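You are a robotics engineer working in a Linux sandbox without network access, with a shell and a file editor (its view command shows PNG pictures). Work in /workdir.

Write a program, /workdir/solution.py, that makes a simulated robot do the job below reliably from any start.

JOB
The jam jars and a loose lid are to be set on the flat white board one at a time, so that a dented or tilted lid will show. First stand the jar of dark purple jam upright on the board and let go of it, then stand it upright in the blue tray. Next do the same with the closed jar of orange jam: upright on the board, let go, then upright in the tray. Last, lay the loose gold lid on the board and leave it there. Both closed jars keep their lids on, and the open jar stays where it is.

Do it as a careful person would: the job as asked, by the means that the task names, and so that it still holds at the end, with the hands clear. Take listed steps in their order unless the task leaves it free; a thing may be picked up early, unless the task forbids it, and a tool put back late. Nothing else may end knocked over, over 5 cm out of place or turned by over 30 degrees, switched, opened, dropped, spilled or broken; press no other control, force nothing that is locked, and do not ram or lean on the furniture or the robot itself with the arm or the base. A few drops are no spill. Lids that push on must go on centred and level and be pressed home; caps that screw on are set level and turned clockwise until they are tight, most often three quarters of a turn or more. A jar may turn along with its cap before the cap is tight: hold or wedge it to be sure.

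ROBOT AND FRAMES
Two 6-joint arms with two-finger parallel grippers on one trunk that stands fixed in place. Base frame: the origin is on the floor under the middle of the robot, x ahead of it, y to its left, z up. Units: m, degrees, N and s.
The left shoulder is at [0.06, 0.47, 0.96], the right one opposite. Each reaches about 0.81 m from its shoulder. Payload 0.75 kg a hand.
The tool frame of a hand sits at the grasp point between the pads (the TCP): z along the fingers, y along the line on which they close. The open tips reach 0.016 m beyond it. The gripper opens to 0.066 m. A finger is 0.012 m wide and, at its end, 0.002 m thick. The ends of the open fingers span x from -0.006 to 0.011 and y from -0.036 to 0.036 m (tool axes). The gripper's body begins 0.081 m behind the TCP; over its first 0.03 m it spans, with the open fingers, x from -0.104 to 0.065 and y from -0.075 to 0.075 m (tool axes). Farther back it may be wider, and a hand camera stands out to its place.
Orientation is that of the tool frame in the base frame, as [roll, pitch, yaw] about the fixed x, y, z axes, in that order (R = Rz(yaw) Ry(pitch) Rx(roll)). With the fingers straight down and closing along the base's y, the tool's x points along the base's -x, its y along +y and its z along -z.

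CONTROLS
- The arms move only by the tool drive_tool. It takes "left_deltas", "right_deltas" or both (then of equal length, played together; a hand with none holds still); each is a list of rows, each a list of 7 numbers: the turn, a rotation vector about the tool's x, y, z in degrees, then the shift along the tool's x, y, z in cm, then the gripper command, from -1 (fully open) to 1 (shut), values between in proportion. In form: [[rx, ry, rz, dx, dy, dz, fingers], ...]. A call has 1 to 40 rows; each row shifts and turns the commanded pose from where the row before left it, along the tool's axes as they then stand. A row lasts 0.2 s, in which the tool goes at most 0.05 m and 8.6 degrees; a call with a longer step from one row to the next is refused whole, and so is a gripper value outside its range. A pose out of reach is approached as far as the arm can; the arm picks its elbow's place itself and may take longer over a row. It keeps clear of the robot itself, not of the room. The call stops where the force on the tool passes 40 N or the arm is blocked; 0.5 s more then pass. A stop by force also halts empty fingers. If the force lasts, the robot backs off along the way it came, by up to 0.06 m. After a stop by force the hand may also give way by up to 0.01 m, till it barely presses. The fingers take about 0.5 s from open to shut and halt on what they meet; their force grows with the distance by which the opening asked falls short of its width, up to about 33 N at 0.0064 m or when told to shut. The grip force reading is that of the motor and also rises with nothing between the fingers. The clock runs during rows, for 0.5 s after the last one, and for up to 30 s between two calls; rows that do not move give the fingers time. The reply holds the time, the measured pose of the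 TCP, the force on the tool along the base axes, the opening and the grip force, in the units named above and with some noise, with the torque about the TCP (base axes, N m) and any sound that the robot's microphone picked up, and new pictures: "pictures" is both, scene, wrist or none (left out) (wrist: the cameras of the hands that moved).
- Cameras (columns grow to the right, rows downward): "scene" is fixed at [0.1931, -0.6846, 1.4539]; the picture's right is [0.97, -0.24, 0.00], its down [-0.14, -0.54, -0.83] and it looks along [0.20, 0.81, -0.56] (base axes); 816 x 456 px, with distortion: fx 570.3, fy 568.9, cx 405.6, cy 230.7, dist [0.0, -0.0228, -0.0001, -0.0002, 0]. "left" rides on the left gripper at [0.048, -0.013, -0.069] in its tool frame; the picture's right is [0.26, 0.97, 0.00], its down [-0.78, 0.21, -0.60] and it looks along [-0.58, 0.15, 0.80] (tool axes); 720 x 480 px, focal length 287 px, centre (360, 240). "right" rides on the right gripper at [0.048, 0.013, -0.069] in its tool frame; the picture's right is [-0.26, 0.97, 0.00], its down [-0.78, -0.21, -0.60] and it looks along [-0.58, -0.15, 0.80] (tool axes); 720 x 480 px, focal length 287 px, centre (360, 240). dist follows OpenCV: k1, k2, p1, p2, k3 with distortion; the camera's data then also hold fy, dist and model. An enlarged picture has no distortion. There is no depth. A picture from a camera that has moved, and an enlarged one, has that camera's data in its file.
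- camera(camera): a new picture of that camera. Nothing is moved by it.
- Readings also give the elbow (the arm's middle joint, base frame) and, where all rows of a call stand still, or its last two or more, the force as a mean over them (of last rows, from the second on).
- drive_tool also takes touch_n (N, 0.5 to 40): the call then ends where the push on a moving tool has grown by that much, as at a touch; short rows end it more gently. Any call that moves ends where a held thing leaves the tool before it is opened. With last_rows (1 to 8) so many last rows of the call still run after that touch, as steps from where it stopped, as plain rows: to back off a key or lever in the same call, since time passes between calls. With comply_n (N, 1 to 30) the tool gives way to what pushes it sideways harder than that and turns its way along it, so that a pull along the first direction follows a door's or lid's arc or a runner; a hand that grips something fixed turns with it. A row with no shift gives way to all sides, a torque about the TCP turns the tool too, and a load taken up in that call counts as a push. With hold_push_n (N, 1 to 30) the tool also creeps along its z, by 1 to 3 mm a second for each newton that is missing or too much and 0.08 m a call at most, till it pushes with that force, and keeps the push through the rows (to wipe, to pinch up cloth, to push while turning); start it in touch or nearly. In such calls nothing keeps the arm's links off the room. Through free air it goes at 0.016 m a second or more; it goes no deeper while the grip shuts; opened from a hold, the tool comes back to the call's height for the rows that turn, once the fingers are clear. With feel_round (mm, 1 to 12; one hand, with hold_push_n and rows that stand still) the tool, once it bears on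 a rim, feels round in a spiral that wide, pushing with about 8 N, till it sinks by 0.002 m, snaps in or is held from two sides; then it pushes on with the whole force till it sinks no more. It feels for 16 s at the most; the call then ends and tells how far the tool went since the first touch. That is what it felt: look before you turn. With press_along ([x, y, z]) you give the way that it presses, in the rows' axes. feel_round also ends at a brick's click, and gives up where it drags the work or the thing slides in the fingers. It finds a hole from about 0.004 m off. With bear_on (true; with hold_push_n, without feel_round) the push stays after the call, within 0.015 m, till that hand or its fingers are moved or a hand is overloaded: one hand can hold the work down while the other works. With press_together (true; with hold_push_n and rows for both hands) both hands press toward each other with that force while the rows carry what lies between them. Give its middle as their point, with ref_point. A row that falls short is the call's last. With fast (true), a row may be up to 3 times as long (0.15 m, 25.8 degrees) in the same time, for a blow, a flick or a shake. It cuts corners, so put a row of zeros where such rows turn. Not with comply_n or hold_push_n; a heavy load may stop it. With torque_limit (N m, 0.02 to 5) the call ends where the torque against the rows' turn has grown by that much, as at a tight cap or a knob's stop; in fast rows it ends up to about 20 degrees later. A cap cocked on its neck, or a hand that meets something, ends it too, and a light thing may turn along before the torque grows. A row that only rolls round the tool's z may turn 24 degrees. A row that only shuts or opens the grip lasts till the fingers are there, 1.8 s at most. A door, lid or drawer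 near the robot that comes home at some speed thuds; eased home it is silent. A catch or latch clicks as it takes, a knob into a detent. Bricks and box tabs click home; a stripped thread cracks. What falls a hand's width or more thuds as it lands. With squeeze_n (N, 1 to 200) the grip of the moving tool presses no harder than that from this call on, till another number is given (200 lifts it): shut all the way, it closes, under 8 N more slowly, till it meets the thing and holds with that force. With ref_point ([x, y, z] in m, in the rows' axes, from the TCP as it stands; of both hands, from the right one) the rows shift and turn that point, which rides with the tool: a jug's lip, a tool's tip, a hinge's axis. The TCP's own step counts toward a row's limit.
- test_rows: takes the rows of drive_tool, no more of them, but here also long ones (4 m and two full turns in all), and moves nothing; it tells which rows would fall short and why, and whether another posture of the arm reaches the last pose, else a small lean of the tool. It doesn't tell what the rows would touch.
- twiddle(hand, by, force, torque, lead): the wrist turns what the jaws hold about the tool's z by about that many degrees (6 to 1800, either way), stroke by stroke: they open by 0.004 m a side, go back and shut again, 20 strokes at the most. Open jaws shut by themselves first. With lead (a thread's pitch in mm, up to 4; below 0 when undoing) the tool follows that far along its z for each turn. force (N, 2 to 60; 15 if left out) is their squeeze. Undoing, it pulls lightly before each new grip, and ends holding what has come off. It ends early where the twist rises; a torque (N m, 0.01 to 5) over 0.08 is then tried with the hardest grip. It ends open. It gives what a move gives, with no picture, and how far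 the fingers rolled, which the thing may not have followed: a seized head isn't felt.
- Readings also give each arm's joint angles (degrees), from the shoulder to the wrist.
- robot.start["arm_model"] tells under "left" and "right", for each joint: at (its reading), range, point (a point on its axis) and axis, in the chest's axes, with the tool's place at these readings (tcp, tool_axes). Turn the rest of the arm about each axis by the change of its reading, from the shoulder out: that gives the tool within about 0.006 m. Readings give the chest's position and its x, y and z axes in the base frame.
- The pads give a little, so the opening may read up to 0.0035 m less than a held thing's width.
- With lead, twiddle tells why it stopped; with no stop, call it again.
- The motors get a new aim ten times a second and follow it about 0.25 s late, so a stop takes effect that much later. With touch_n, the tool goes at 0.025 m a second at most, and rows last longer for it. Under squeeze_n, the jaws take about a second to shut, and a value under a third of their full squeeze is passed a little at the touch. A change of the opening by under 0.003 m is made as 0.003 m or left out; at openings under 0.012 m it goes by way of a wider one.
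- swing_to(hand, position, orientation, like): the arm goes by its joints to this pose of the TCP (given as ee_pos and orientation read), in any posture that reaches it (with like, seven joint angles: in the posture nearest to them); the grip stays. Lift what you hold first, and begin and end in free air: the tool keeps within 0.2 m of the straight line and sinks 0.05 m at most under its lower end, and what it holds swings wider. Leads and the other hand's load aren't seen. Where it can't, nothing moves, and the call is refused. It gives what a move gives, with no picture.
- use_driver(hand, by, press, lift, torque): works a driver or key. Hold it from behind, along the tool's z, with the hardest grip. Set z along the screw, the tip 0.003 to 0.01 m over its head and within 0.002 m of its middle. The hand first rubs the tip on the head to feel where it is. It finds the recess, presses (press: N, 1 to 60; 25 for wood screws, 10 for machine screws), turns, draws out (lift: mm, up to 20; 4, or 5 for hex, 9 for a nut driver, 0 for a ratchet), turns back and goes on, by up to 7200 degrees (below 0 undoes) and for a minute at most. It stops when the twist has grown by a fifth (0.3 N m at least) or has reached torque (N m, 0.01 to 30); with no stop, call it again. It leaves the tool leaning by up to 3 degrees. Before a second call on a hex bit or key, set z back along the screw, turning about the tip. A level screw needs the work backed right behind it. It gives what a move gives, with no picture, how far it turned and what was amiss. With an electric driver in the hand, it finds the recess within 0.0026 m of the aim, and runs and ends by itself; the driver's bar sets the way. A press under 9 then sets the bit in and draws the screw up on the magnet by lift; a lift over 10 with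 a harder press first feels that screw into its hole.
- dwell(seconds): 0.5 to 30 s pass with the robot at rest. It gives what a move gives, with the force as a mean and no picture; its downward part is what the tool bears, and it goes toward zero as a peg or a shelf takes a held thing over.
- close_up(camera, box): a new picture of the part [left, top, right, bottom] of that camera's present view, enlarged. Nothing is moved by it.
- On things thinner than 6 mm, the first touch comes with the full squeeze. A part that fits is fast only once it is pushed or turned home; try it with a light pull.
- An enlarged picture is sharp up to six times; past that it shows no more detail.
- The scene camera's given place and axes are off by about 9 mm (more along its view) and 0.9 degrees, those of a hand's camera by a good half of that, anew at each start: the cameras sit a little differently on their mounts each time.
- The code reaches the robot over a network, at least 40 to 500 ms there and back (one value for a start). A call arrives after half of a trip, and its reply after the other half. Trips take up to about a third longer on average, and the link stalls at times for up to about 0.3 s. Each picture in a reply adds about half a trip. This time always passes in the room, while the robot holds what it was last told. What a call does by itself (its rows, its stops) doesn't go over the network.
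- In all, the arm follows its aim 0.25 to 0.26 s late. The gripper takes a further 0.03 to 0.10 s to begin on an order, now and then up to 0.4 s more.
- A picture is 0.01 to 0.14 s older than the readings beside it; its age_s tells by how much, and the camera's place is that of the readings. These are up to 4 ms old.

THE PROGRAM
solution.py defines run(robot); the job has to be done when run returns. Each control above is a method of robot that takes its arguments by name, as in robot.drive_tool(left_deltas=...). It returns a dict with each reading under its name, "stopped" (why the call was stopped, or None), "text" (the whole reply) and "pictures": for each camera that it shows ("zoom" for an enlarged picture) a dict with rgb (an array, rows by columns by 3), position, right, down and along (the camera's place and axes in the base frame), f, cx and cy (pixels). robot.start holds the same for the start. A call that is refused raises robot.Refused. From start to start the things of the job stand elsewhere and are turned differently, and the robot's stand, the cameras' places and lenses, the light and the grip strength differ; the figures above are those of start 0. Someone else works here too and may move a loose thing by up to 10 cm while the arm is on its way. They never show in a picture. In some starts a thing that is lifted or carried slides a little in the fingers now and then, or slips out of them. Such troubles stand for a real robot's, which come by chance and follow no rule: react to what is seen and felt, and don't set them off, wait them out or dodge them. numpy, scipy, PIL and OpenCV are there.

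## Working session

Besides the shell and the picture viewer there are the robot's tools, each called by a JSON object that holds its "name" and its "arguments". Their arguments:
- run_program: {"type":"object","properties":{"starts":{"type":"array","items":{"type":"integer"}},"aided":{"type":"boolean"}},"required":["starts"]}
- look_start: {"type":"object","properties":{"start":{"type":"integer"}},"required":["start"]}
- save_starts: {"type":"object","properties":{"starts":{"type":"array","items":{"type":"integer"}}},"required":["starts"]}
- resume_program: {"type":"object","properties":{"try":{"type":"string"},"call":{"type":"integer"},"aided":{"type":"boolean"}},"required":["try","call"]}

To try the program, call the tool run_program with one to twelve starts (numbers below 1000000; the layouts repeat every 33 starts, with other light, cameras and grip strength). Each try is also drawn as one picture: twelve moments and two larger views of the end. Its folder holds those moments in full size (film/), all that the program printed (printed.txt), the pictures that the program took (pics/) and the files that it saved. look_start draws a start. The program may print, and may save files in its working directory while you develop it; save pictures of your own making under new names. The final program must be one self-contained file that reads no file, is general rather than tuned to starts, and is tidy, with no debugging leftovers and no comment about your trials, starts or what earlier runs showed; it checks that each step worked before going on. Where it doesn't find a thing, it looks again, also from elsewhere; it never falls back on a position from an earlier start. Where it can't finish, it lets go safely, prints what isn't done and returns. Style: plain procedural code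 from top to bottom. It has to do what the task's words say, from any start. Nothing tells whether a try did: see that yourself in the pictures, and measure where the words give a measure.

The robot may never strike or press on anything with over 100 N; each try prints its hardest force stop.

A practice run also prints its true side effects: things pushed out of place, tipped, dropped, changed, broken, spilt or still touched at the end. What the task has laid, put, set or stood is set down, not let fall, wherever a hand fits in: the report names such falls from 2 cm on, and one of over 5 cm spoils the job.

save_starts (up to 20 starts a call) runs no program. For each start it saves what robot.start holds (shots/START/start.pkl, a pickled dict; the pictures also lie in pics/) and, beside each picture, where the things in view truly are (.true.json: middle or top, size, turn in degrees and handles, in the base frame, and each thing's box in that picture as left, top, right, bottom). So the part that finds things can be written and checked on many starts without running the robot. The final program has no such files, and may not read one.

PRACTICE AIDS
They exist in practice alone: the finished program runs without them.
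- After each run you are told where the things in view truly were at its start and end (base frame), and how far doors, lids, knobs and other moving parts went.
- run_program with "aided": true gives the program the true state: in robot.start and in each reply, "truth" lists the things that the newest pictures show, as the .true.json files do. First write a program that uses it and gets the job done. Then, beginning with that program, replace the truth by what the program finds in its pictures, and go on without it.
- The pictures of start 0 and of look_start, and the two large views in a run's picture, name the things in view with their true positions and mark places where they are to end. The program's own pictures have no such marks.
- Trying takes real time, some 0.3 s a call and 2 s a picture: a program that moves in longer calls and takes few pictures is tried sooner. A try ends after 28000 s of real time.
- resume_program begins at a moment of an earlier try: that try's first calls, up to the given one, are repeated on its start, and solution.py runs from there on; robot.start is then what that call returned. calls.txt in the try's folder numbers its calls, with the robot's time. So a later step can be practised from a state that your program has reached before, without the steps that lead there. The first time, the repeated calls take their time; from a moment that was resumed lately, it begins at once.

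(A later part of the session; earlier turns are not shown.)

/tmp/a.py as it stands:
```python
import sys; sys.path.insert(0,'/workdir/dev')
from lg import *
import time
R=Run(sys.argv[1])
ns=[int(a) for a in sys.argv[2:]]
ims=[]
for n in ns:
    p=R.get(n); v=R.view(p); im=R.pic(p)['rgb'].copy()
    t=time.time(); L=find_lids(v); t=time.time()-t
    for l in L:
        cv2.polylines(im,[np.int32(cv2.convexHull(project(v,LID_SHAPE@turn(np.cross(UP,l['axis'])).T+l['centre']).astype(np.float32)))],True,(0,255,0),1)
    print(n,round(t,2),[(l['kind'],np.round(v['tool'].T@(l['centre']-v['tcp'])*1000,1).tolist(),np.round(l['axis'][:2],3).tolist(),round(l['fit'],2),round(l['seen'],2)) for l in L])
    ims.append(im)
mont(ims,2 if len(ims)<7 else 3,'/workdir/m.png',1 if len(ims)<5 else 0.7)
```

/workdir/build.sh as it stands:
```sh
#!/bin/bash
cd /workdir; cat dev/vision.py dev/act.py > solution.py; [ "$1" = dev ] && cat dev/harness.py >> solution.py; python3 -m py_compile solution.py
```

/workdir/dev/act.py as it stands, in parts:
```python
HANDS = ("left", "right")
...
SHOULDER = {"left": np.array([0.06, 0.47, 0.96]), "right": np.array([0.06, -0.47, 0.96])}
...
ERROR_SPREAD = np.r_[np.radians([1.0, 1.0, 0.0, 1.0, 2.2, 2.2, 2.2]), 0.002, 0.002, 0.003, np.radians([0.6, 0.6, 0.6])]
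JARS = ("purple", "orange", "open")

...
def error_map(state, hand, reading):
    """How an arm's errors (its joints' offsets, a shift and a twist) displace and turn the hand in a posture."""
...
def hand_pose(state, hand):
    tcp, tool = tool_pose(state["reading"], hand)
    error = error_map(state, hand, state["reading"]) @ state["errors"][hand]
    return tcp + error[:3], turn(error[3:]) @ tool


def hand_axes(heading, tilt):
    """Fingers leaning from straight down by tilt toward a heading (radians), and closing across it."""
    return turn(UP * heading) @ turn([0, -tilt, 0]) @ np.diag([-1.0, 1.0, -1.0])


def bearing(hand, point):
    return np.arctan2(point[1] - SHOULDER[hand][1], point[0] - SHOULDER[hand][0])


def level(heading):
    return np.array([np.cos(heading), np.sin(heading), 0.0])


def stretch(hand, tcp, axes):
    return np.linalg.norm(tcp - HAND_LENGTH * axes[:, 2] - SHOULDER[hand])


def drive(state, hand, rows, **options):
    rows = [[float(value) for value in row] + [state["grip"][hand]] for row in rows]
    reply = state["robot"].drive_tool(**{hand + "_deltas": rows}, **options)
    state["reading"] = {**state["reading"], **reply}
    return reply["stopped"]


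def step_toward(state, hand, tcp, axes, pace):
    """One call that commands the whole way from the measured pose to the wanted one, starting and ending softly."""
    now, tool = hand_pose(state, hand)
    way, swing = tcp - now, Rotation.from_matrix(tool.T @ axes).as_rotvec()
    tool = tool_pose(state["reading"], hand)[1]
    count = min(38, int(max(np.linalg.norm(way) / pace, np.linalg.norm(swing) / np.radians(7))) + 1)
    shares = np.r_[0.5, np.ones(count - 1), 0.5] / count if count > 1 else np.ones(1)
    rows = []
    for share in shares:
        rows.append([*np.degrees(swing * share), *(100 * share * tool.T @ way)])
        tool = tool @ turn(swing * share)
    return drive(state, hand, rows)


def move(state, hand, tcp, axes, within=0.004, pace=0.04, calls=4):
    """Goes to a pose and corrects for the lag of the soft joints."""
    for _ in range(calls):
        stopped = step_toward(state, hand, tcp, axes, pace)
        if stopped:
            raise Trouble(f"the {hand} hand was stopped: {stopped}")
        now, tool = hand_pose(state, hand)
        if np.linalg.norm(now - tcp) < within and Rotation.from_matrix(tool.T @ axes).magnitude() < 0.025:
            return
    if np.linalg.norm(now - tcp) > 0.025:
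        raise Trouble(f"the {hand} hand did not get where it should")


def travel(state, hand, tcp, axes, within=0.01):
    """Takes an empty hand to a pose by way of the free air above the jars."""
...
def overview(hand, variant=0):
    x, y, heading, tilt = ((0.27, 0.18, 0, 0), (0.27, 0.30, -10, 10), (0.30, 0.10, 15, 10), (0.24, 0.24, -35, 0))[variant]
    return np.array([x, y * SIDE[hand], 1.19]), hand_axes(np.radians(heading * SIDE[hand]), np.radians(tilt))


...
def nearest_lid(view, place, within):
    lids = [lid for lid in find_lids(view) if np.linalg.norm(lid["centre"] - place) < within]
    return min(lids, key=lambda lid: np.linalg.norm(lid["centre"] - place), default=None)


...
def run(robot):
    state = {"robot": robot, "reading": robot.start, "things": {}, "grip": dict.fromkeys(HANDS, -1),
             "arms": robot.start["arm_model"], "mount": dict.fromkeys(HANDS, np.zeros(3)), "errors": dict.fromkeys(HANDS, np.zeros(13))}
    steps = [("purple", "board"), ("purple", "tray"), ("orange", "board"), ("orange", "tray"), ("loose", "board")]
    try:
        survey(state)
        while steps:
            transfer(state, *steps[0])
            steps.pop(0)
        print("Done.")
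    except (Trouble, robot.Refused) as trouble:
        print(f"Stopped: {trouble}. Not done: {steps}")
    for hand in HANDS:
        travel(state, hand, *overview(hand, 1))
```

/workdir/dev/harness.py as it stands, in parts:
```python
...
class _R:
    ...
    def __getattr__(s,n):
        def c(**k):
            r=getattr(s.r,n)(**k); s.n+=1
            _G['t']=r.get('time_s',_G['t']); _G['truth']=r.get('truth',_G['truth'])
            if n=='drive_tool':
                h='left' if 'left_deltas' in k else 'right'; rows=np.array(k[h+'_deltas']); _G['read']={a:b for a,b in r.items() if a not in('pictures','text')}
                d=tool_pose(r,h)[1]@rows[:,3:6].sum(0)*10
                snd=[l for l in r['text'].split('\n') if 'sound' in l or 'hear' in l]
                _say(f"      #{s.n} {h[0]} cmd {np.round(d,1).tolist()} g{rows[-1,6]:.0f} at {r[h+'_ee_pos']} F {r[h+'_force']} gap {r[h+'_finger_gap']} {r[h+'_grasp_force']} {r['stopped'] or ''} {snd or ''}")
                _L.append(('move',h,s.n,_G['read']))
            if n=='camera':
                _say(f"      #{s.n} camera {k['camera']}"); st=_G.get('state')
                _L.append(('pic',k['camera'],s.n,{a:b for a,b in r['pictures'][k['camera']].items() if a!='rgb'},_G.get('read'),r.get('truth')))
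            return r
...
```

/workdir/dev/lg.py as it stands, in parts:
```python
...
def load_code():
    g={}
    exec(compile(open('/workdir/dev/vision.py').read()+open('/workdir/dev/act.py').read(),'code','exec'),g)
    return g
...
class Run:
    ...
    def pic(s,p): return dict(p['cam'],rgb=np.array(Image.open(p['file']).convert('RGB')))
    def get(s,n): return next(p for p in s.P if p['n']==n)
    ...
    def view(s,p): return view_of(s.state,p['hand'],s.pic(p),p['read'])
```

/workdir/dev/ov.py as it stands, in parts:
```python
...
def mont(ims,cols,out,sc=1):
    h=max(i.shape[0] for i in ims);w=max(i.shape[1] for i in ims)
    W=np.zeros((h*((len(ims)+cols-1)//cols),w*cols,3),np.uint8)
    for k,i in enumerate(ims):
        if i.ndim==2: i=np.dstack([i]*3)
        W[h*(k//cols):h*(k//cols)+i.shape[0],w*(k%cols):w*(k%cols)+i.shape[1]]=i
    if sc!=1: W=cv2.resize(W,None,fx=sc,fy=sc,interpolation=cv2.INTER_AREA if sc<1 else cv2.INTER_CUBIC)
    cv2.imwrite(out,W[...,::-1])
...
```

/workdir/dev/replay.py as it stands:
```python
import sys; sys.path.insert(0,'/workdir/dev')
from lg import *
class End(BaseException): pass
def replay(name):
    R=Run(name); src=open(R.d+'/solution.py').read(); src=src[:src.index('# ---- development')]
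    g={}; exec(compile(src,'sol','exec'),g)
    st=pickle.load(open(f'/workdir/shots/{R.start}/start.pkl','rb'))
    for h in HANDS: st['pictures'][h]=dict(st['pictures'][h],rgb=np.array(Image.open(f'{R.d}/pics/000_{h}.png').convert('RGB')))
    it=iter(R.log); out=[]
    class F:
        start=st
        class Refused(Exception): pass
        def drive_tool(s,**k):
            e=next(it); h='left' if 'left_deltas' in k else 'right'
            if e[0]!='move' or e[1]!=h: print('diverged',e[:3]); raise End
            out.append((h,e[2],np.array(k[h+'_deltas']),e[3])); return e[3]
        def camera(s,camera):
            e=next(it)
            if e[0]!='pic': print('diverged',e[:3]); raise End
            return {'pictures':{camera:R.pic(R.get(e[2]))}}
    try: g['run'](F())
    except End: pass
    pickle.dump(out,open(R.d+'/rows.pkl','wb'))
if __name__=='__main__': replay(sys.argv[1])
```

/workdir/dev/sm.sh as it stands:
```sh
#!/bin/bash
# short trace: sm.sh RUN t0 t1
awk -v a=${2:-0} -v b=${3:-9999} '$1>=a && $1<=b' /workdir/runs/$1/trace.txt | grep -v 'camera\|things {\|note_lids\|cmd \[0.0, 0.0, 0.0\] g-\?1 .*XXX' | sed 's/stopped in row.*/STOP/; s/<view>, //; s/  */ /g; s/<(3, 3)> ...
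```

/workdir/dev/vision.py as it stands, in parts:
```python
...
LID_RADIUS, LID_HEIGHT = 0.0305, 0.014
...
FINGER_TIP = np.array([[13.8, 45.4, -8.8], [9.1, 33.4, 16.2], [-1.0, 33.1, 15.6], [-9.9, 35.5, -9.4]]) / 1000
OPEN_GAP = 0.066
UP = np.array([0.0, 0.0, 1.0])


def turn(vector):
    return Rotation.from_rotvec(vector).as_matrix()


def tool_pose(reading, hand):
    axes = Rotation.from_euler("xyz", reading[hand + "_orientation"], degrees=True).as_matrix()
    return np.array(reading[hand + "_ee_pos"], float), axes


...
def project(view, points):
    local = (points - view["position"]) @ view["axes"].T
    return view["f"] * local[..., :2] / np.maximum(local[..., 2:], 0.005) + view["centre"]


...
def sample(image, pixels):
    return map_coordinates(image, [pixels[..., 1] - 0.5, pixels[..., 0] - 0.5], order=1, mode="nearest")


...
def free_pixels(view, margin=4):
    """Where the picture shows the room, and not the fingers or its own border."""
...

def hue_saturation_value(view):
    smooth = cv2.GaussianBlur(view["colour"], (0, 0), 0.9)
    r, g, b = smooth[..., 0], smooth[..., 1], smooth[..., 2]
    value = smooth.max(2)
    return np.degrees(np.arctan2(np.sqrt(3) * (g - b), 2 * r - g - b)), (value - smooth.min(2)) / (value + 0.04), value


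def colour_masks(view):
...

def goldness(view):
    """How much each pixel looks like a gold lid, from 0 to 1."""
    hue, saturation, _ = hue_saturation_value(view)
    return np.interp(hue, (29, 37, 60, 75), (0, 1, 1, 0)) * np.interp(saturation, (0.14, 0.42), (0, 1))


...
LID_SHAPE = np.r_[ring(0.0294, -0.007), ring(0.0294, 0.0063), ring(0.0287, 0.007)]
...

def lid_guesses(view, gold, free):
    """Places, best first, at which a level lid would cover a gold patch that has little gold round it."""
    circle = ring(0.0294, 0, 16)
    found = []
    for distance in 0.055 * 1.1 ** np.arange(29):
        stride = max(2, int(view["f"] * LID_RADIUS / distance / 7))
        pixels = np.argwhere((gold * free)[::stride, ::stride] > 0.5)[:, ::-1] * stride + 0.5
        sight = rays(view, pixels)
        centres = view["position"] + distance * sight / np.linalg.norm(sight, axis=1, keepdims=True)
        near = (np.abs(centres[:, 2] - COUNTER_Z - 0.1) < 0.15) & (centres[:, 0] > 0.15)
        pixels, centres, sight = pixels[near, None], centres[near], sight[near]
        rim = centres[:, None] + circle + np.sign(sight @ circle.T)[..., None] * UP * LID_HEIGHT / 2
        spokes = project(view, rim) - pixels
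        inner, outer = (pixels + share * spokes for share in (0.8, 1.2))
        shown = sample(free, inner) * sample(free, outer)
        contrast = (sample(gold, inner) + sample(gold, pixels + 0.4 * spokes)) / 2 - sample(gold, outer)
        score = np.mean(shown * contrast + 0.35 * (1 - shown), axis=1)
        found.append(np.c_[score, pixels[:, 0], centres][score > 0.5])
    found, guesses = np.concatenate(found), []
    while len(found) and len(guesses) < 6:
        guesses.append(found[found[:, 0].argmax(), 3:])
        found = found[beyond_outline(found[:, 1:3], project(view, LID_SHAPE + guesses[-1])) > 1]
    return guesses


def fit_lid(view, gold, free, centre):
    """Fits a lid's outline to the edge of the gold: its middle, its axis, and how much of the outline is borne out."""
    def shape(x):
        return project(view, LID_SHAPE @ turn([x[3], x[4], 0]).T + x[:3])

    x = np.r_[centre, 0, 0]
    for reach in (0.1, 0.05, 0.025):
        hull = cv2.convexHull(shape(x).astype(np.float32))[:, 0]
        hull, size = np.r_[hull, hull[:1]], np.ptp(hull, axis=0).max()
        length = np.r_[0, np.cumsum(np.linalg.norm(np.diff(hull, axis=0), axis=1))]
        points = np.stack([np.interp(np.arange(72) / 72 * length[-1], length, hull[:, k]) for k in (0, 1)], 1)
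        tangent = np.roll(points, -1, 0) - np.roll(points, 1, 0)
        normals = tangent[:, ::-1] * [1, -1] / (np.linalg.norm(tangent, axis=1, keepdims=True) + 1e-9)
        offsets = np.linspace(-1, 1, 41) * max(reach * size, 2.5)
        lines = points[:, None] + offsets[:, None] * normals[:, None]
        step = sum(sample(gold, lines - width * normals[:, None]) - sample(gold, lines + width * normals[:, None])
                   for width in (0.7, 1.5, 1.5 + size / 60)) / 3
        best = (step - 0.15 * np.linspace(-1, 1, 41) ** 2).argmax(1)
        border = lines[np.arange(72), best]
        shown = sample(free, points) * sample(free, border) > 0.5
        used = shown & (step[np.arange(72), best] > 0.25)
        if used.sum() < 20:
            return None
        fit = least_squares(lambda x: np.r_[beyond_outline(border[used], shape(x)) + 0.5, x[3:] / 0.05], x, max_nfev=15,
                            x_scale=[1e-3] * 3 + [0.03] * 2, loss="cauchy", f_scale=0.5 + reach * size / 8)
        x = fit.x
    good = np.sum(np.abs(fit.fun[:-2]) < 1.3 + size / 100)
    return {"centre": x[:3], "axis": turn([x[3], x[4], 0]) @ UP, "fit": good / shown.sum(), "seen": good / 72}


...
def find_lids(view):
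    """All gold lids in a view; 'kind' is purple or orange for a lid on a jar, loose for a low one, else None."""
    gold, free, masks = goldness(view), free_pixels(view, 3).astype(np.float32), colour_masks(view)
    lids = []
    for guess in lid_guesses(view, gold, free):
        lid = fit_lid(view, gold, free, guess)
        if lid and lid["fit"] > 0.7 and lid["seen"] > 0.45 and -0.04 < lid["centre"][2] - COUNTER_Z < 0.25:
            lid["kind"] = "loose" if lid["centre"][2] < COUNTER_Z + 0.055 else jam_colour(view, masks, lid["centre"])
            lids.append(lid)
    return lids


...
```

```bash
cd /workdir
python3 - <<'EOF'
s=open('dev/act.py').read()
a=s.index('def step_toward'); b=s.index('def move(')
s=s[:a]+'''def step_toward(state, hand, tcp, axes, pace):
    """One soft call toward a pose. A joint that has to turn back is first led across the slack of its friction."""
    now, tool = hand_pose(state, hand)
    wish = np.r_[tcp - now, Rotation.from_matrix(axes @ tool.T).as_rotvec()]
    jacobian = error_map(state, hand, state["reading"])[:, :7]
    needed = np.linalg.lstsq(jacobian, wish, rcond=0.01)[0]
    lean = np.where(np.abs(needed) > 0.001, np.sign(needed), state["lean"][hand])
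    wish += jacobian @ (SLACK * (lean - state["lean"][hand]))
    tool = tool_pose(state["reading"], hand)[1]
    way, swing = wish[:3], tool.T @ wish[3:]
    count = min(38, int(max(np.linalg.norm(way) / pace, np.linalg.norm(swing) / np.radians(7))) + 1)
    shares = np.r_[0.5, np.ones(count - 1), 0.5] / count if count > 1 else np.ones(1)
    rows = []
    for share in shares:
        rows.append([*np.degrees(swing * share), *(100 * share * tool.T @ way)])
        tool = tool @ turn(swing * share)
    before = state["reading"][hand + "_joint angles"]
    stopped = drive(state, hand, rows)
    turned = np.subtract(state["reading"][hand + "_joint angles"], before)
    stuck = (np.abs(turned) < 0.15) & (np.abs(needed) > 0.003)
    state["lean"][hand] = np.where(stuck, 0.5 * lean, np.where(np.abs(turned) < 0.35, lean, np.sign(turned))) * (not stopped)
    return stopped


'''+s[b:]
s=s.replace('''JARS = (''','''SLACK = np.radians([0.12, 0.9, 0.0, 0.45, 0.1, 0.22, 0.05])
JARS = (''')
s=s.replace('''"errors": dict.fromkeys(HANDS, np.zeros(13))}''','''"errors": dict.fromkeys(HANDS, np.zeros(13)),
             "lean": dict.fromkeys(HANDS, np.zeros(7))}''')
open('dev/act.py','w').write(s)
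h=open('dev/harness.py').read()
h=h.replace("_L.append(('move',h,s.n,_G['read']))","_L.append(('move',h,s.n,_G['read'],rows))")
h=h.replace("""gap {r[h+'_finger_gap']} {r[h+'_grasp_force']}""","""q {[round(r[h+'_joint angles'][j]) for j in(1,3,4,5)]} gap {r[h+'_finger_gap']} {r[h+'_grasp_force']}""")
open('dev/harness.py','w').write(h)
EOF
cat > dev/e3.py <<'EOF'

def run(robot):
    state = {"robot": robot, "reading": robot.start, "things": {}, "grip": dict.fromkeys(HANDS, -1),
             "arms": robot.start["arm_model"], "mount": dict.fromkeys(HANDS, np.zeros(3)), "errors": dict.fromkeys(HANDS, np.zeros(13)),
             "lean": dict.fromkeys(HANDS, np.zeros(7))}
    h='left'; out=open('out.txt','w')
    travel(state,'right',*overview('right',1)); travel(state,h,*overview(h,1))
    def go(tag,p,ax,calls=4,pace=0.015):
        L=[]
        for k in range(calls):
            st=step_toward(state,h,p,ax,pace); now,tool=hand_pose(state,h); r=state['reading']
            e=turn(-UP*bearing(h,p))@(now-p)*1000; L.append(str(e.round(0).astype(int).tolist()).replace(' ','')+('S' if st else ''))
            if np.abs(e).max()<1.5: break
        print(tag,' '.join(L),'rot',round(np.degrees(Rotation.from_matrix(tool.T@ax).magnitude()),1),'q',[round(r[h+'_joint angles'][j]) for j in(1,3,4,5,6)],'F',round(np.linalg.norm(r[h+'_force'])),'s',round(stretch(h,p,ax),3),file=out)
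    for tilt,off in((62,2),(70,-1)):
        def pose(d,z,lat=0):
            p=np.r_[SHOULDER[h][:2],z]+d*level(-0.8)+lat*level(-0.8+np.pi/2); return p,hand_axes(bearing(h,p)+np.radians(off),np.radians(tilt))
        travel(state,h,*pose(0.5,1.06))
        go('start',*pose(0.5,1.0))
        for d in np.arange(0.53,0.73,0.038): go(f'out {d:.2f}',*pose(d,1.0),calls=2)
        if tilt==62:
            for z,d,lat in((1.03,.72,0),(1.0,.72,0),(1.004,.72,0),(1.0,.72,0),(1.0,.716,0),(1.0,.72,0.002),(1.0,.72,0)): go(f'z{z} d{d} l{lat}',*pose(d,z,lat))
        for d in (0.66,0.6,0.56,0.52): go(f'in {d:.2f}',*pose(d,1.0),calls=2)
        if tilt==62:
            for z,d,lat in((1.03,.52,0),(1.0,.52,0),(1.004,.52,0),(1.0,.52,0),(1.0,.516,0),(1.0,.52,0.002),(1.0,.52,0)): go(f'z{z} d{d} l{lat}',*pose(d,z,lat))
    out.close()
EOF
cat dev/vision.py dev/act.py dev/e3.py > solution.py
```

```text
(no output)
```

{"name": "run_program", "arguments": {"starts": [2,0,5], "aided": true}}

```text
start 2: the program ran to its end; ended at 107 s after 78 calls; force stops 0; side effects: none; picture: runs/006_start2/film.png
truly, at the start (base frame, m): blueberry jam jar middle [0.44, 0.231, 0.891], turned 73.0 degrees; melamine offcut middle [0.445, 0.1, 0.847], turned -175.0 degrees; hardware kit tray middle [0.673, 0.052, 0.859], turned -9.0 degrees; apricot jam jar middle [0.43, -0.086, 0.891], turned 95.0 degrees; lid middle [0.44, -0.22, 0.847], turned 90.0 degrees; lid middle [0.43, -0.086, 0.939], turned 94.0 degrees; fan heater middle [0.58, 0.65, 0.965], turned -90.0 degrees; fan heater heat dial middle [0.58, 0.585, 1.073], turned to 0.0 degrees (shut 0.0, open 120.0); apricot jam jar middle [0.557, -0.225, 0.891], turned 146.0 degrees; lid middle [0.44, 0.231, 0.939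], turned 73.0 degrees
truly, at the end (base frame, m): blueberry jam jar middle [0.44, 0.231, 0.891], turned 73.0 degrees; melamine offcut middle [0.445, 0.1, 0.847], turned -175.0 degrees; hardware kit tray middle [0.673, 0.052, 0.859], turned -9.0 degrees; apricot jam jar middle [0.43, -0.086, 0.891], turned 95.0 degrees; lid middle [0.44, -0.22, 0.847], turned 90.0 degrees; lid middle [0.44, 0.231, 0.939], turned 73.0 degrees; lid middle [0.43, -0.086, 0.939], turned 94.0 degrees; apricot jam jar middle [0.557, -0.225, 0.891], turned 146.0 degrees
truly, parts that move: fan heater heat dial turns from 0 (shut) to 120 (open) degrees: 0 at the start, 0 to 0 on the way, 0 at the end

start 0: the program ran to its end; ended at 92 s after 73 calls; force stops 0; side effects: none; picture: runs/006_start0/film.png
truly, at the start (base frame, m): blueberry jam jar middle [0.32, 0.224, 0.891], turned -178.0 degrees; melamine offcut middle [0.38, 0.05, 0.847], turned 90.0 degrees; hardware kit tray middle [0.575, 0.097, 0.859], turned 159.0 degrees; apricot jam jar middle [0.483, -0.132, 0.891], turned -18.0 degrees; lid middle [0.39, -0.22, 0.847], turned 90.0 degrees; lid middle [0.32, 0.224, 0.939], turned -179.0 degrees; lid middle [0.483, -0.132, 0.939], turned -18.0 degrees; apricot jam jar middle [0.557, -0.255, 0.891], turned 164.0 degrees
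truly, at the end (base frame, m): blueberry jam jar middle [0.32, 0.224, 0.891], turned -178.0 degrees; melamine offcut middle [0.38, 0.05, 0.847], turned 90.0 degrees; hardware kit tray middle [0.575, 0.097, 0.859], turned 159.0 degrees; apricot jam jar middle [0.483, -0.132, 0.891], turned -18.0 degrees; lid middle [0.39, -0.22, 0.847], turned 90.0 degrees; lid middle [0.32, 0.224, 0.939], turned -179.0 degrees; lid middle [0.483, -0.132, 0.939], turned -18.0 degrees; apricot jam jar middle [0.557, -0.255, 0.891], turned 164.0 degrees
truly, parts that move: fan heater heat dial turns from 0 (shut) to 120 (open) degrees: 0 at the start, 0 to 0 on the way, 0 at the end

start 5: the program ran to its end; ended at 94 s after 77 calls; force stops 0; side effects: none; picture: runs/006_start5/film.png
truly, at the start (base frame, m): blueberry jam jar middle [0.299, 0.086, 0.891], turned 0.0 degrees; melamine offcut middle [0.298, -0.029, 0.847], turned 175.0 degrees; hardware kit tray middle [0.551, -0.003, 0.859], turned -135.0 degrees; apricot jam jar middle [0.31, -0.145, 0.891], turned 20.0 degrees; lid middle [0.34, -0.27, 0.847], turned 90.0 degrees; lid middle [0.299, 0.086, 0.939], turned 0.0 degrees; lid middle [0.31, -0.145, 0.939], turned 20.0 degrees; apricot jam jar middle [0.46, -0.294, 0.891], turned 134.0 degrees
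truly, at the end (base frame, m): blueberry jam jar middle [0.299, 0.086, 0.891], turned 0.0 degrees; melamine offcut middle [0.298, -0.029, 0.847], turned 175.0 degrees; hardware kit tray middle [0.551, -0.003, 0.859], turned -135.0 degrees; apricot jam jar middle [0.31, -0.145, 0.891], turned 20.0 degrees; lid middle [0.34, -0.27, 0.847], turned 90.0 degrees; lid middle [0.299, 0.086, 0.939], turned 0.0 degrees; lid middle [0.31, -0.145, 0.939], turned 20.0 degrees; apricot jam jar middle [0.46, -0.294, 0.891], turned 134.0 degrees
truly, parts that move: fan heater heat dial turns from 0 (shut) to 120 (open) degrees: 0 at the start, 0 to 0 on the way, 0 at the end
```

```bash
cd /workdir; cat runs/006_start2/out.txt; echo; head -26 runs/006_start0/out.txt; echo; sed -n '8,26p' runs/006_start5/out.txt
```

```text
start [3,3,27] [0,-1,0] rot 0.7 q [2, 120, -148, 6, 151] F 6 s 0.35
out 0.53 [-1,-1,-2] [1,2,0] rot 0.2 q [8, 114, -143, 4, 144] F 12 s 0.378
out 0.57 [-1,2,2] [0,-1,1] rot 0.7 q [14, 105, -105, 2, 106] F 13 s 0.414
out 0.61 [0,0,-1] rot 0.7 q [20, 95, -42, 4, 42] F 14 s 0.45
out 0.64 [0,-2,-1] [1,2,0] rot 0.3 q [27, 84, -20, 8, 21] F 17 s 0.486
out 0.68 [-1,0,0] rot 0.2 q [34, 72, -11, 12, 13] F 21 s 0.523
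out 0.72 [0,-1,0] rot 0.6 q [43, 56, -6, 20, 6] F 26 s 0.56
z1.03 d0.72 l0 [3,1,-3] [0,0,-1] rot 0.2 q [42, 52, -6, 24, 6] F 31 s 0.568
z1.0 d0.72 l0 [-1,-1,9] [1,1,-5] [1,0,-3] [1,0,-3] rot 0.4 q [43, 56, -7, 20, 8] F 30 s 0.56
z1.004 d0.72 l0 [-1,-1,8] [1,0,4] [0,3,0] [-1,-3,-4] rot 0.6 q [43, 56, -7, 20, 7] F 8 s 0.561
z1.0 d0.72 l0 [0,0,2] [0,2,0] [1,-1,1] rot 0.2 q [43, 56, -7, 20, 8] F 27 s 0.56
z1.0 d0.716 l0 [1,-1,-10] [0,-1,0] rot 0.3 q [42, 58, -7, 19, 8] F 28 s 0.556
z1.0 d0.72 l0.002 [0,0,8] [0,1,1] rot 0.2 q [43, 56, -7, 20, 8] F 26 s 0.56
z1.0 d0.72 l0 [1,1,2] [-1,-1,-4] [0,-1,1] rot 0.3 q [43, 56, -7, 20, 8] F 26 s 0.56
in 0.66 [1,2,-5] [0,0,0] rot 0.2 q [30, 79, -14, 10, 15] F 22 s 0.502
in 0.60 [0,0,3] [1,0,5] rot 0.8 q [19, 97, -57, 3, 58] F 9 s 0.444
in 0.56 [-1,0,-6] [0,-1,0] rot 0.2 q [12, 107, -112, 3, 114] F 5 s 0.406
in 0.52 [1,-2,2] [0,0,1] rot 0.5 q [6, 116, -151, 5, 152] F 13 s 0.369
z1.03 d0.52 l0 [0,2,-15] [-1,2,-12] [-2,2,-11] [0,-4,0] rot 0.4 q [3, 113, -56, 3, 58] F 6 s 0.381
z1.0 d0.52 l0 [1,-2,30] [0,-2,1] [0,-1,-1] rot 1.4 q [6, 116, -152, 5, 152] F 14 s 0.369
z1.004 d0.52 l0 [0,2,-1] [0,0,1] rot 0.2 q [5, 116, -135, 4, 137] F 6 s 0.37
z1.0 d0.52 l0 [0,-2,0] [0,-1,0] rot 0.1 q [6, 116, -141, 5, 143] F 8 s 0.369
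z1.0 d0.516 l0 [1,-1,1] rot 0.3 q [5, 117, -145, 5, 146] F 14 s 0.365
z1.0 d0.52 l0.002 [0,2,0] [0,0,-1] rot 0.3 q [6, 116, -142, 4, 144] F 13 s 0.369
z1.0 d0.52 l0 [1,1,0] rot 0.3 q [6, 116, -140, 5, 142] F 6 s 0.369
start [1,-2,0] [0,0,-1] rot 0.3 q [4, 125, -4, -18, 3] F 14 s 0.33
out 0.53 [-1,-1,4] [1,1,0] rot 0.3 q [8, 118, -4, -17, 3] F 14 s 0.359
out 0.57 [0,1,-1] rot 0.4 q [14, 110, -5, -14, 4] F 15 s 0.395
out 0.61 [0,-1,0] rot 0.6 q [20, 100, -10, -10, 9] F 15 s 0.432
out 0.64 [0,-1,1] rot 0.4 q [26, 90, -14, -7, 14] F 17 s 0.469
out 0.68 [2,-1,-1] [0,-2,-4] rot 0.3 q [34, 78, -41, -2, 41] F 18 s 0.506
out 0.72 [-4,0,7] [-3,0,8] rot 3.4 q [40, 67, -75, -1, 75] F 14 s 0.543
in 0.66 [7,1,0] [4,1,2] rot 3.2 q [30, 82, -123, -3, 122] F 19 s 0.484
in 0.60 [0,1,3] [-1,-1,4] rot 0.6 q [19, 102, -8, -12, 8] F 5 s 0.426
in 0.56 [0,0,-5] [0,1,0] rot 0.3 q [13, 112, -6, -15, 5] F 17 s 0.388
in 0.52 [2,-1,1] [-1,2,0] rot 0.4 q [7, 121, -4, -18, 4] F 15 s 0.349

start [2,-2,2] [1,2,0] [-1,0,0] rot 0.2 q [2, 121, -149, 6, 151] F 9 s 0.35
out 0.53 [0,1,1] rot 0.1 q [7, 114, -142, 4, 144] F 14 s 0.378
out 0.57 [0,0,-1] rot 0.3 q [14, 105, -109, 2, 110] F 15 s 0.414
out 0.61 [1,0,0] rot 1.0 q [20, 95, -41, 4, 41] F 16 s 0.45
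out 0.64 [0,-2,-1] [1,2,-1] rot 0.2 q [27, 84, -19, 8, 20] F 6 s 0.486
out 0.68 [0,0,1] rot 0.5 q [34, 72, -12, 13, 13] F 23 s 0.523
out 0.72 [1,0,0] rot 0.3 q [43, 56, -6, 19, 7] F 29 s 0.56
z1.03 d0.72 l0 [3,1,-7] [-1,0,5] [-1,-1,3] [1,0,0] rot 0.3 q [42, 52, -6, 24, 6] F 29 s 0.568
z1.0 d0.72 l0 [1,3,0] [0,-4,-6] [0,1,0] rot 0.4 q [43, 56, -5, 20, 6] F 10 s 0.56
z1.004 d0.72 l0 [0,0,1] rot 0.4 q [43, 56, -8, 20, 8] F 8 s 0.561
z1.0 d0.72 l0 [1,-1,5] [0,0,4] [-1,2,-6] [0,1,0] rot 0.5 q [43, 55, -7, 20, 8] F 14 s 0.56
z1.0 d0.716 l0 [1,0,-4] [0,-1,0] rot 0.1 q [42, 58, -8, 19, 9] F 31 s 0.556
z1.0 d0.72 l0.002 [-2,-1,7] [1,1,-3] [2,0,-5] [-1,0,-2] rot 0.8 q [43, 56, -8, 20, 8] F 25 s 0.56
z1.0 d0.72 l0 [-1,0,1] rot 0.5 q [42, 57, -7, 19, 8] F 30 s 0.56
in 0.66 [1,0,3] [-1,1,0] rot 0.4 q [30, 80, -13, 9, 14] F 5 s 0.502
in 0.60 [2,-1,5] [1,0,3] rot 0.6 q [19, 97, -58, 3, 59] F 3 s 0.444
in 0.56 [1,1,2] [3,-1,6] rot 1.3 q [12, 107, -124, 3, 126] F 18 s 0.406
in 0.52 [0,-1,0] rot 0.9 q [6, 116, -152, 5, 152] F 16 s 0.369
z1.03 d0.52 l0 [-3,1,-15] [1,1,0] rot 0.5 q [3, 113, -58, 4, 59] F 6 s 0.381
z1.0 d0.52 l0 [1,-4,3] [1,1,0] rot 0.7 q [6, 116, -150, 6, 151] F 5 s 0.369
z1.004 d0.52 l0 [0,1,-2] [1,0,1] rot 0.2 q [5, 116, -141, 4, 142] F 5 s 0.37
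z1.0 d0.52 l0 [0,-1,5] [0,1,-5] [-1,1,-3] [0,0,0] rot 0.2 q [6, 116, -144, 5, 145] F 9 s 0.369
z1.0 d0.516 l0 [3,0,4] [-1,0,-1] rot 0.2 q [5, 117, -149, 5, 150] F 16 s 0.365
z1.0 d0.52 l0.002 [-1,-1,1] rot 0.3 q [6, 116, -150, 5, 151] F 16 s 0.369
z1.0 d0.52 l0 [0,1,0] rot 0.2 q [6, 116, -150, 4, 151] F 15 s 0.369
start [2,-1,0] [1,0,0] rot 0.3 q [4, 125, -5, -18, 4] F 17 s 0.33

z1.03 d0.72 l0 [2,1,-6] [1,1,1] rot 0.2 q [42, 51, -6, 25, 6] F 30 s 0.568
z1.0 d0.72 l0 [1,0,9] [1,-1,0] rot 0.4 q [43, 56, -7, 19, 8] F 7 s 0.56
z1.004 d0.72 l0 [0,-1,-3] [0,0,-2] [-1,0,5] [0,1,12] rot 0.7 q [42, 55, -7, 21, 8] F 27 s 0.561
z1.0 d0.72 l0 [0,-1,0] rot 0.4 q [43, 56, -7, 19, 8] F 7 s 0.56
z1.0 d0.716 l0 [1,0,-9] [0,1,4] [0,0,5] [1,0,0] rot 0.5 q [42, 57, -9, 19, 10] F 20 s 0.556
z1.0 d0.72 l0.002 [0,-1,0] rot 0.2 q [43, 56, -8, 20, 9] F 26 s 0.56
z1.0 d0.72 l0 [1,1,1] rot 0.4 q [43, 56, -6, 19, 7] F 16 s 0.56
in 0.66 [0,1,-7] [0,0,0] rot 0.4 q [30, 80, -17, 9, 18] F 22 s 0.502
in 0.60 [0,0,4] [-1,0,3] rot 0.6 q [19, 97, -55, 3, 56] F 3 s 0.444
in 0.56 [1,0,-3] [3,2,5] rot 1.3 q [12, 106, -124, 4, 126] F 17 s 0.406
in 0.52 [0,-2,1] [1,1,3] rot 0.7 q [6, 116, -149, 5, 150] F 11 s 0.369
z1.03 d0.52 l0 [0,-1,-3] [-2,-1,-2] [2,0,5] [1,1,3] rot 0.6 q [3, 113, -48, 3, 50] F 12 s 0.381
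z1.0 d0.52 l0 [1,-1,-4] [0,-1,-2] [0,0,0] rot 0.1 q [6, 116, -146, 5, 148] F 14 s 0.369
z1.004 d0.52 l0 [0,0,1] rot 0.3 q [5, 116, -145, 4, 146] F 9 s 0.37
z1.0 d0.52 l0 [1,2,2] [0,1,-1] rot 0.6 q [6, 116, -143, 6, 144] F 4 s 0.369
z1.0 d0.516 l0 [0,-1,-2] [0,0,1] rot 0.6 q [5, 117, -145, 6, 146] F 16 s 0.365
z1.0 d0.52 l0.002 [0,0,2] [0,1,0] rot 0.2 q [6, 116, -146, 5, 147] F 5 s 0.369
z1.0 d0.52 l0 [0,0,-1] rot 0.3 q [6, 116, -145, 5, 146] F 4 s 0.369
start [3,2,1] [1,-2,-1] [-1,0,1] rot 0.2 q [3, 125, -5, -18, 4] F 14 s 0.33
```

```bash
cd /workdir
python3 /tmp/a.py 005_start2 134 137 153 150 | sed 's/np.float64//g'; python3 - <<'EOF'
import sys; sys.path.insert(0,'/workdir/dev')
from lg import *
R=Run('005_start2'); im=cv2.imread('/workdir/m.png')[...,::-1]
ims=[im[y+80:y+320,x+180:x+540] for y in(0,480) for x in (0,720)]
ims+=[np.uint8(goldness(R.view(R.get(n)))[80:320,180:540]*255) for n in(134,137,153,150)]
mont(ims,4,'/workdir/m.png')
EOF
```

```text
134 0.44 [('purple', [0.5, -0.3, 6.6], [-0.028, 0.018], (0.94), (0.71))]
137 0.57 [('purple', [0.7, 2.3, 15.5], [0.074, -0.073], (0.84), (0.71)), (None, [-348.3, 108.5, 404.9], [0.072, -0.024], (0.86), (0.86)), (None, [-382.2, 185.3, 448.6], [0.036, 0.023], (0.85), (0.85)), (None, [-387.6, 92.6, 450.3], [0.041, -0.032], (0.85), (0.85)), (None, [-405.4, 59.9, 471.4], [0.04, -0.034], (0.83), (0.83)), (None, [-334.7, 178.7, 393.6], [0.076, -0.002], (0.86), (0.86))]
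153 0.55 [('purple', [0.8, 2.6, 15.9], [0.091, -0.053], (0.81), (0.72)), (None, [-350.6, 150.2, 409.9], [0.079, 0.004], (0.85), (0.85)), (None, [-380.7, 119.7, 443.4], [0.081, -0.012], (0.85), (0.85)), (None, [-391.4, 78.5, 455.6], [0.078, -0.048], (0.85), (0.85)), (None, [-408.9, 34.6, 476.4], [0.062, -0.045], (0.85), (0.85)), (None, [-400.8, -45.1, 474.3], [0.021, -0.118], (0.85), (0.85))]
150 0.55 [('purple', [1.5, 1.9, 14.5], [0.086, -0.055], (0.9), (0.79)), (None, [-387.6, 128.2, 452.2], [0.065, -0.011], (0.83), (0.83)), (None, [-360.8, 172.3, 423.7], [0.07, -0.0], (0.85), (0.85)), (None, [-433.0, 78.4, 504.4], [0.047, -0.053], (0.85), (0.85)), (None, [-361.6, 213.5, 429.2], [0.099, 0.036], (0.85), (0.85)), ('purple', [0.9, -0.1, 6.9], [-0.033, 0.011], (0.95), (0.72))]
```

View /workdir/m.png

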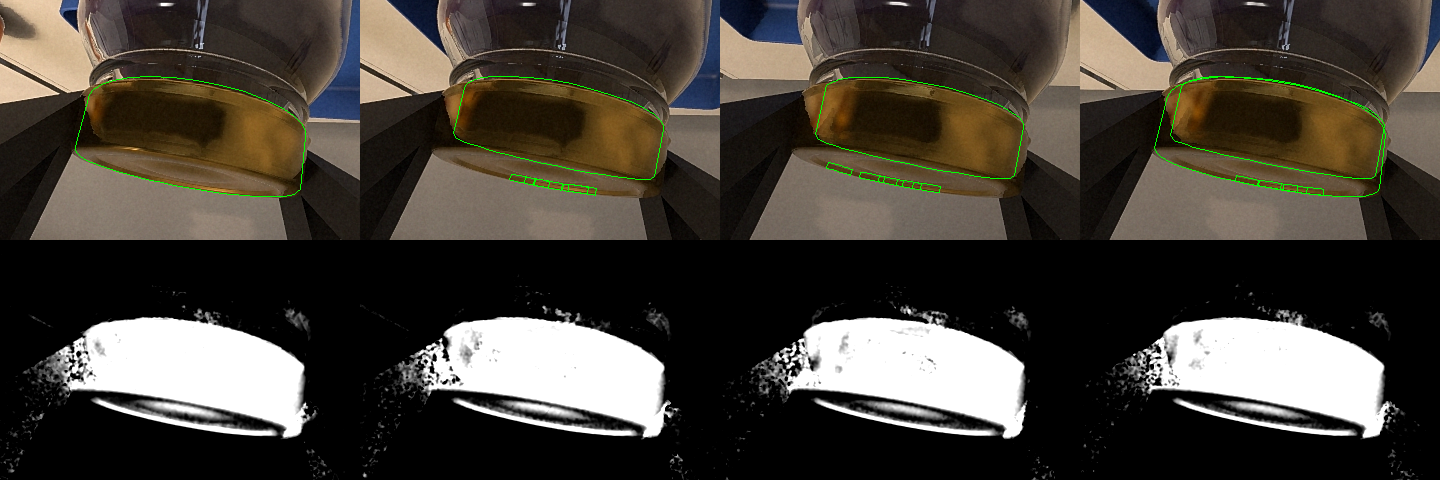

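```bash
cd /workdir && cat > dev/evalnear.py <<'EOF'
import sys; sys.path.insert(0,'/workdir/dev')
from lg import *
np.set_printoptions(linewidth=220,suppress=True)
bad=[];H=[];E=[]
for run in sys.argv[1:]:
    R=Run(run); prev=None
    for p in R.P[R.ns:]:
        h=p['hand']; v=R.view(p); T=[np.array(t['centre']) for t in p['truth'] if t['name']=='lid']
        t=min(T,key=lambda c:np.linalg.norm(c-v['tcp']),default=None)
        if t is None or np.linalg.norm(t-v['tcp'])>0.12: continue
        l=nearest_lid(v,t,0.035); held=v['gap']<0.064; flag=l is None
        if l is not None:
            loc=v['tool'].T@(l['centre']-v['tcp'])*1000; e=(l['centre']-t)*1000
            if held:
                if prev is not None: H.append(np.r_[loc-prev,loc[1]]); flag=np.abs(H[-1]).max()>1.6
                prev=loc
            else: prev=None
            E.append(np.r_[e,l['axis'][:2]*57.3,l['fit']]); flag=flag or np.abs(e).max()>9 or l['fit']<0.8
        if flag:
            print(run,p['n'],held,None if l is None else (loc.round(1),e.round(1),round(l['fit'],2),l['kind']))
            im=R.pic(p)['rgb'].copy(); cv2.putText(im,f"{run[-2:]} {p['n']}",(190,100),0,0.7,(0,255,0),2)
            if l: cv2.polylines(im,[np.int32(cv2.convexHull(project(v,LID_SHAPE@turn(np.cross(UP,l['axis'])).T+l['centre']).astype(np.float32)))],True,(0,255,0),1)
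            bad.append(im[70:350,170:550])
print(len(H),'held diff/y',np.mean(H,0).round(2),np.std(H,0).round(2)); print(len(E),'err',np.mean(E,0).round(2),np.std(E,0).round(2))
if bad: mont(bad[:12],4,'/workdir/m.png')
EOF
python3 - <<'EOF'
s=open('/workdir/dev/vision.py').read()
s=s.replace('''def hue_saturation_value(view):
    smooth = cv2.GaussianBlur(view["colour"], (0, 0), 0.9)''','''def hue_saturation_value(view, blur=0.9):
    smooth = cv2.GaussianBlur(view["colour"], (0, 0), blur)''')
s=s.replace('''def goldness(view):
    """How much each pixel looks like a gold lid, from 0 to 1."""
    hue, saturation, _ = hue_saturation_value(view)
    return np.interp(hue, (29, 37, 60, 75), (0, 1, 1, 0)) * np.interp(saturation, (0.14, 0.42), (0, 1))
''','''def goldness(view, near):
    """How much each pixel looks like a gold lid, from 0 to 1. The top of a near lid may mirror grey, and is filled in."""
    hue, saturation, _ = hue_saturation_value(view, 1.5 if near else 0.9)
    gold = np.interp(hue, (29, 37, 60, 75), (0, 1, 1, 0)) * np.interp(saturation, (0.14, 0.42), (0, 1))
    return cv2.morphologyEx(gold, cv2.MORPH_CLOSE, np.ones((25, 1))) if near else gold
''')
s=s.replace('''def lid_guesses(view, gold, free):''','''def lid_guesses(view, golds, free):''')
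s=s.replace('''        stride = max(2, int(view["f"] * LID_RADIUS / distance / 7))
''','''        gold, stride = golds[distance < NEAR], max(2, int(view["f"] * LID_RADIUS / distance / 7))
''')
s=s.replace("found.append(np.c_[score, pixels[:, 0], centres][score > 0.5])","found.append(np.c_[score + 0.3 * (distance < NEAR), pixels[:, 0], centres][score > 0.5])")
s=s.replace("        near = (np.abs(centres[:, 2]","        likely = (np.abs(centres[:, 2]").replace("pixels[near, None], centres[near], sight[near]","pixels[likely, None], centres[likely], sight[likely]")
s=s.replace('''        shown = sample(free, points) * sample(free, border) > 0.5
''','''        between_fingers = abs((x[:3] - view["tcp"]) @ view["tool"][:, 1]) < 0.007
        shown = (sample(free, points) * sample(free, border) > 0.5) | between_fingers
''')
s=s.replace('''    gold, free, masks = goldness(view), free_pixels(view, 3).astype(np.float32), colour_masks(view)
    lids = []
    for guess in lid_guesses(view, gold, free):
        lid = fit_lid(view, gold, free, guess)''','''    golds = {near: goldness(view, near) for near in (False, True)}
    free, masks, lids = free_pixels(view, 3).astype(np.float32), colour_masks(view), []
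    for guess in lid_guesses(view, golds, free):
        lid = fit_lid(view, golds[np.linalg.norm(guess - view["position"]) < NEAR], free, guess)''')
s=s.replace("OPEN_GAP = 0.066\n","OPEN_GAP = 0.066\nNEAR = 0.135\n")
open('/workdir/dev/vision.py','w').write(s)
EOF
time python3 dev/evalnear.py 005_start0 005_start1 005_start2
```

```text
005_start0 60 False None
005_start0 90 True (array([3.8, 0.4, 4.6]), array([1.4, 1. , 2.2]), np.float64(0.78), 'purple')
005_start0 93 True (array([4. , 0.1, 4.7]), array([0.6, 1.1, 2.1]), np.float64(0.72), 'purple')
005_start0 129 True (array([4.7, 0.4, 3.5]), array([1.5, 0.5, 1.9]), np.float64(0.72), 'purple')
005_start0 134 True (array([ 5. , -0. ,  3.2]), array([0.8, 0.2, 2.3]), np.float64(0.76), 'purple')
005_start0 219 True (array([3.2, 0.1, 4.7]), array([-0.3, -2.9,  0.9]), np.float64(0.79), 'orange')
005_start0 225 True (array([3.3, 0.1, 3.4]), array([ 0.1, -2.8,  1.4]), np.float64(0.78), 'orange')
005_start1 179 False None
005_start2 224 True (array([-0.3, -2.5,  2.9]), array([-4.5, -0.5,  3. ]), np.float64(0.78), 'purple')
005_start2 232 True (array([-0.1, -2.9,  2.9]), array([-4. , -1. ,  4.2]), np.float64(0.79), 'purple')
005_start2 259 False None
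005_start2 306 False None
005_start2 398 False None
70 held diff/y [ 0.05 -0.   -0.04 -0.22] [0.26 0.25 0.48 0.52]
201 err [ 0.93 -1.24  1.53 -0.18  0.22  0.92] [1.53 2.08 0.91 0.56 0.72 0.06]
real	1m20.484s
user	1m17.788s
sys	0m0.952s
```

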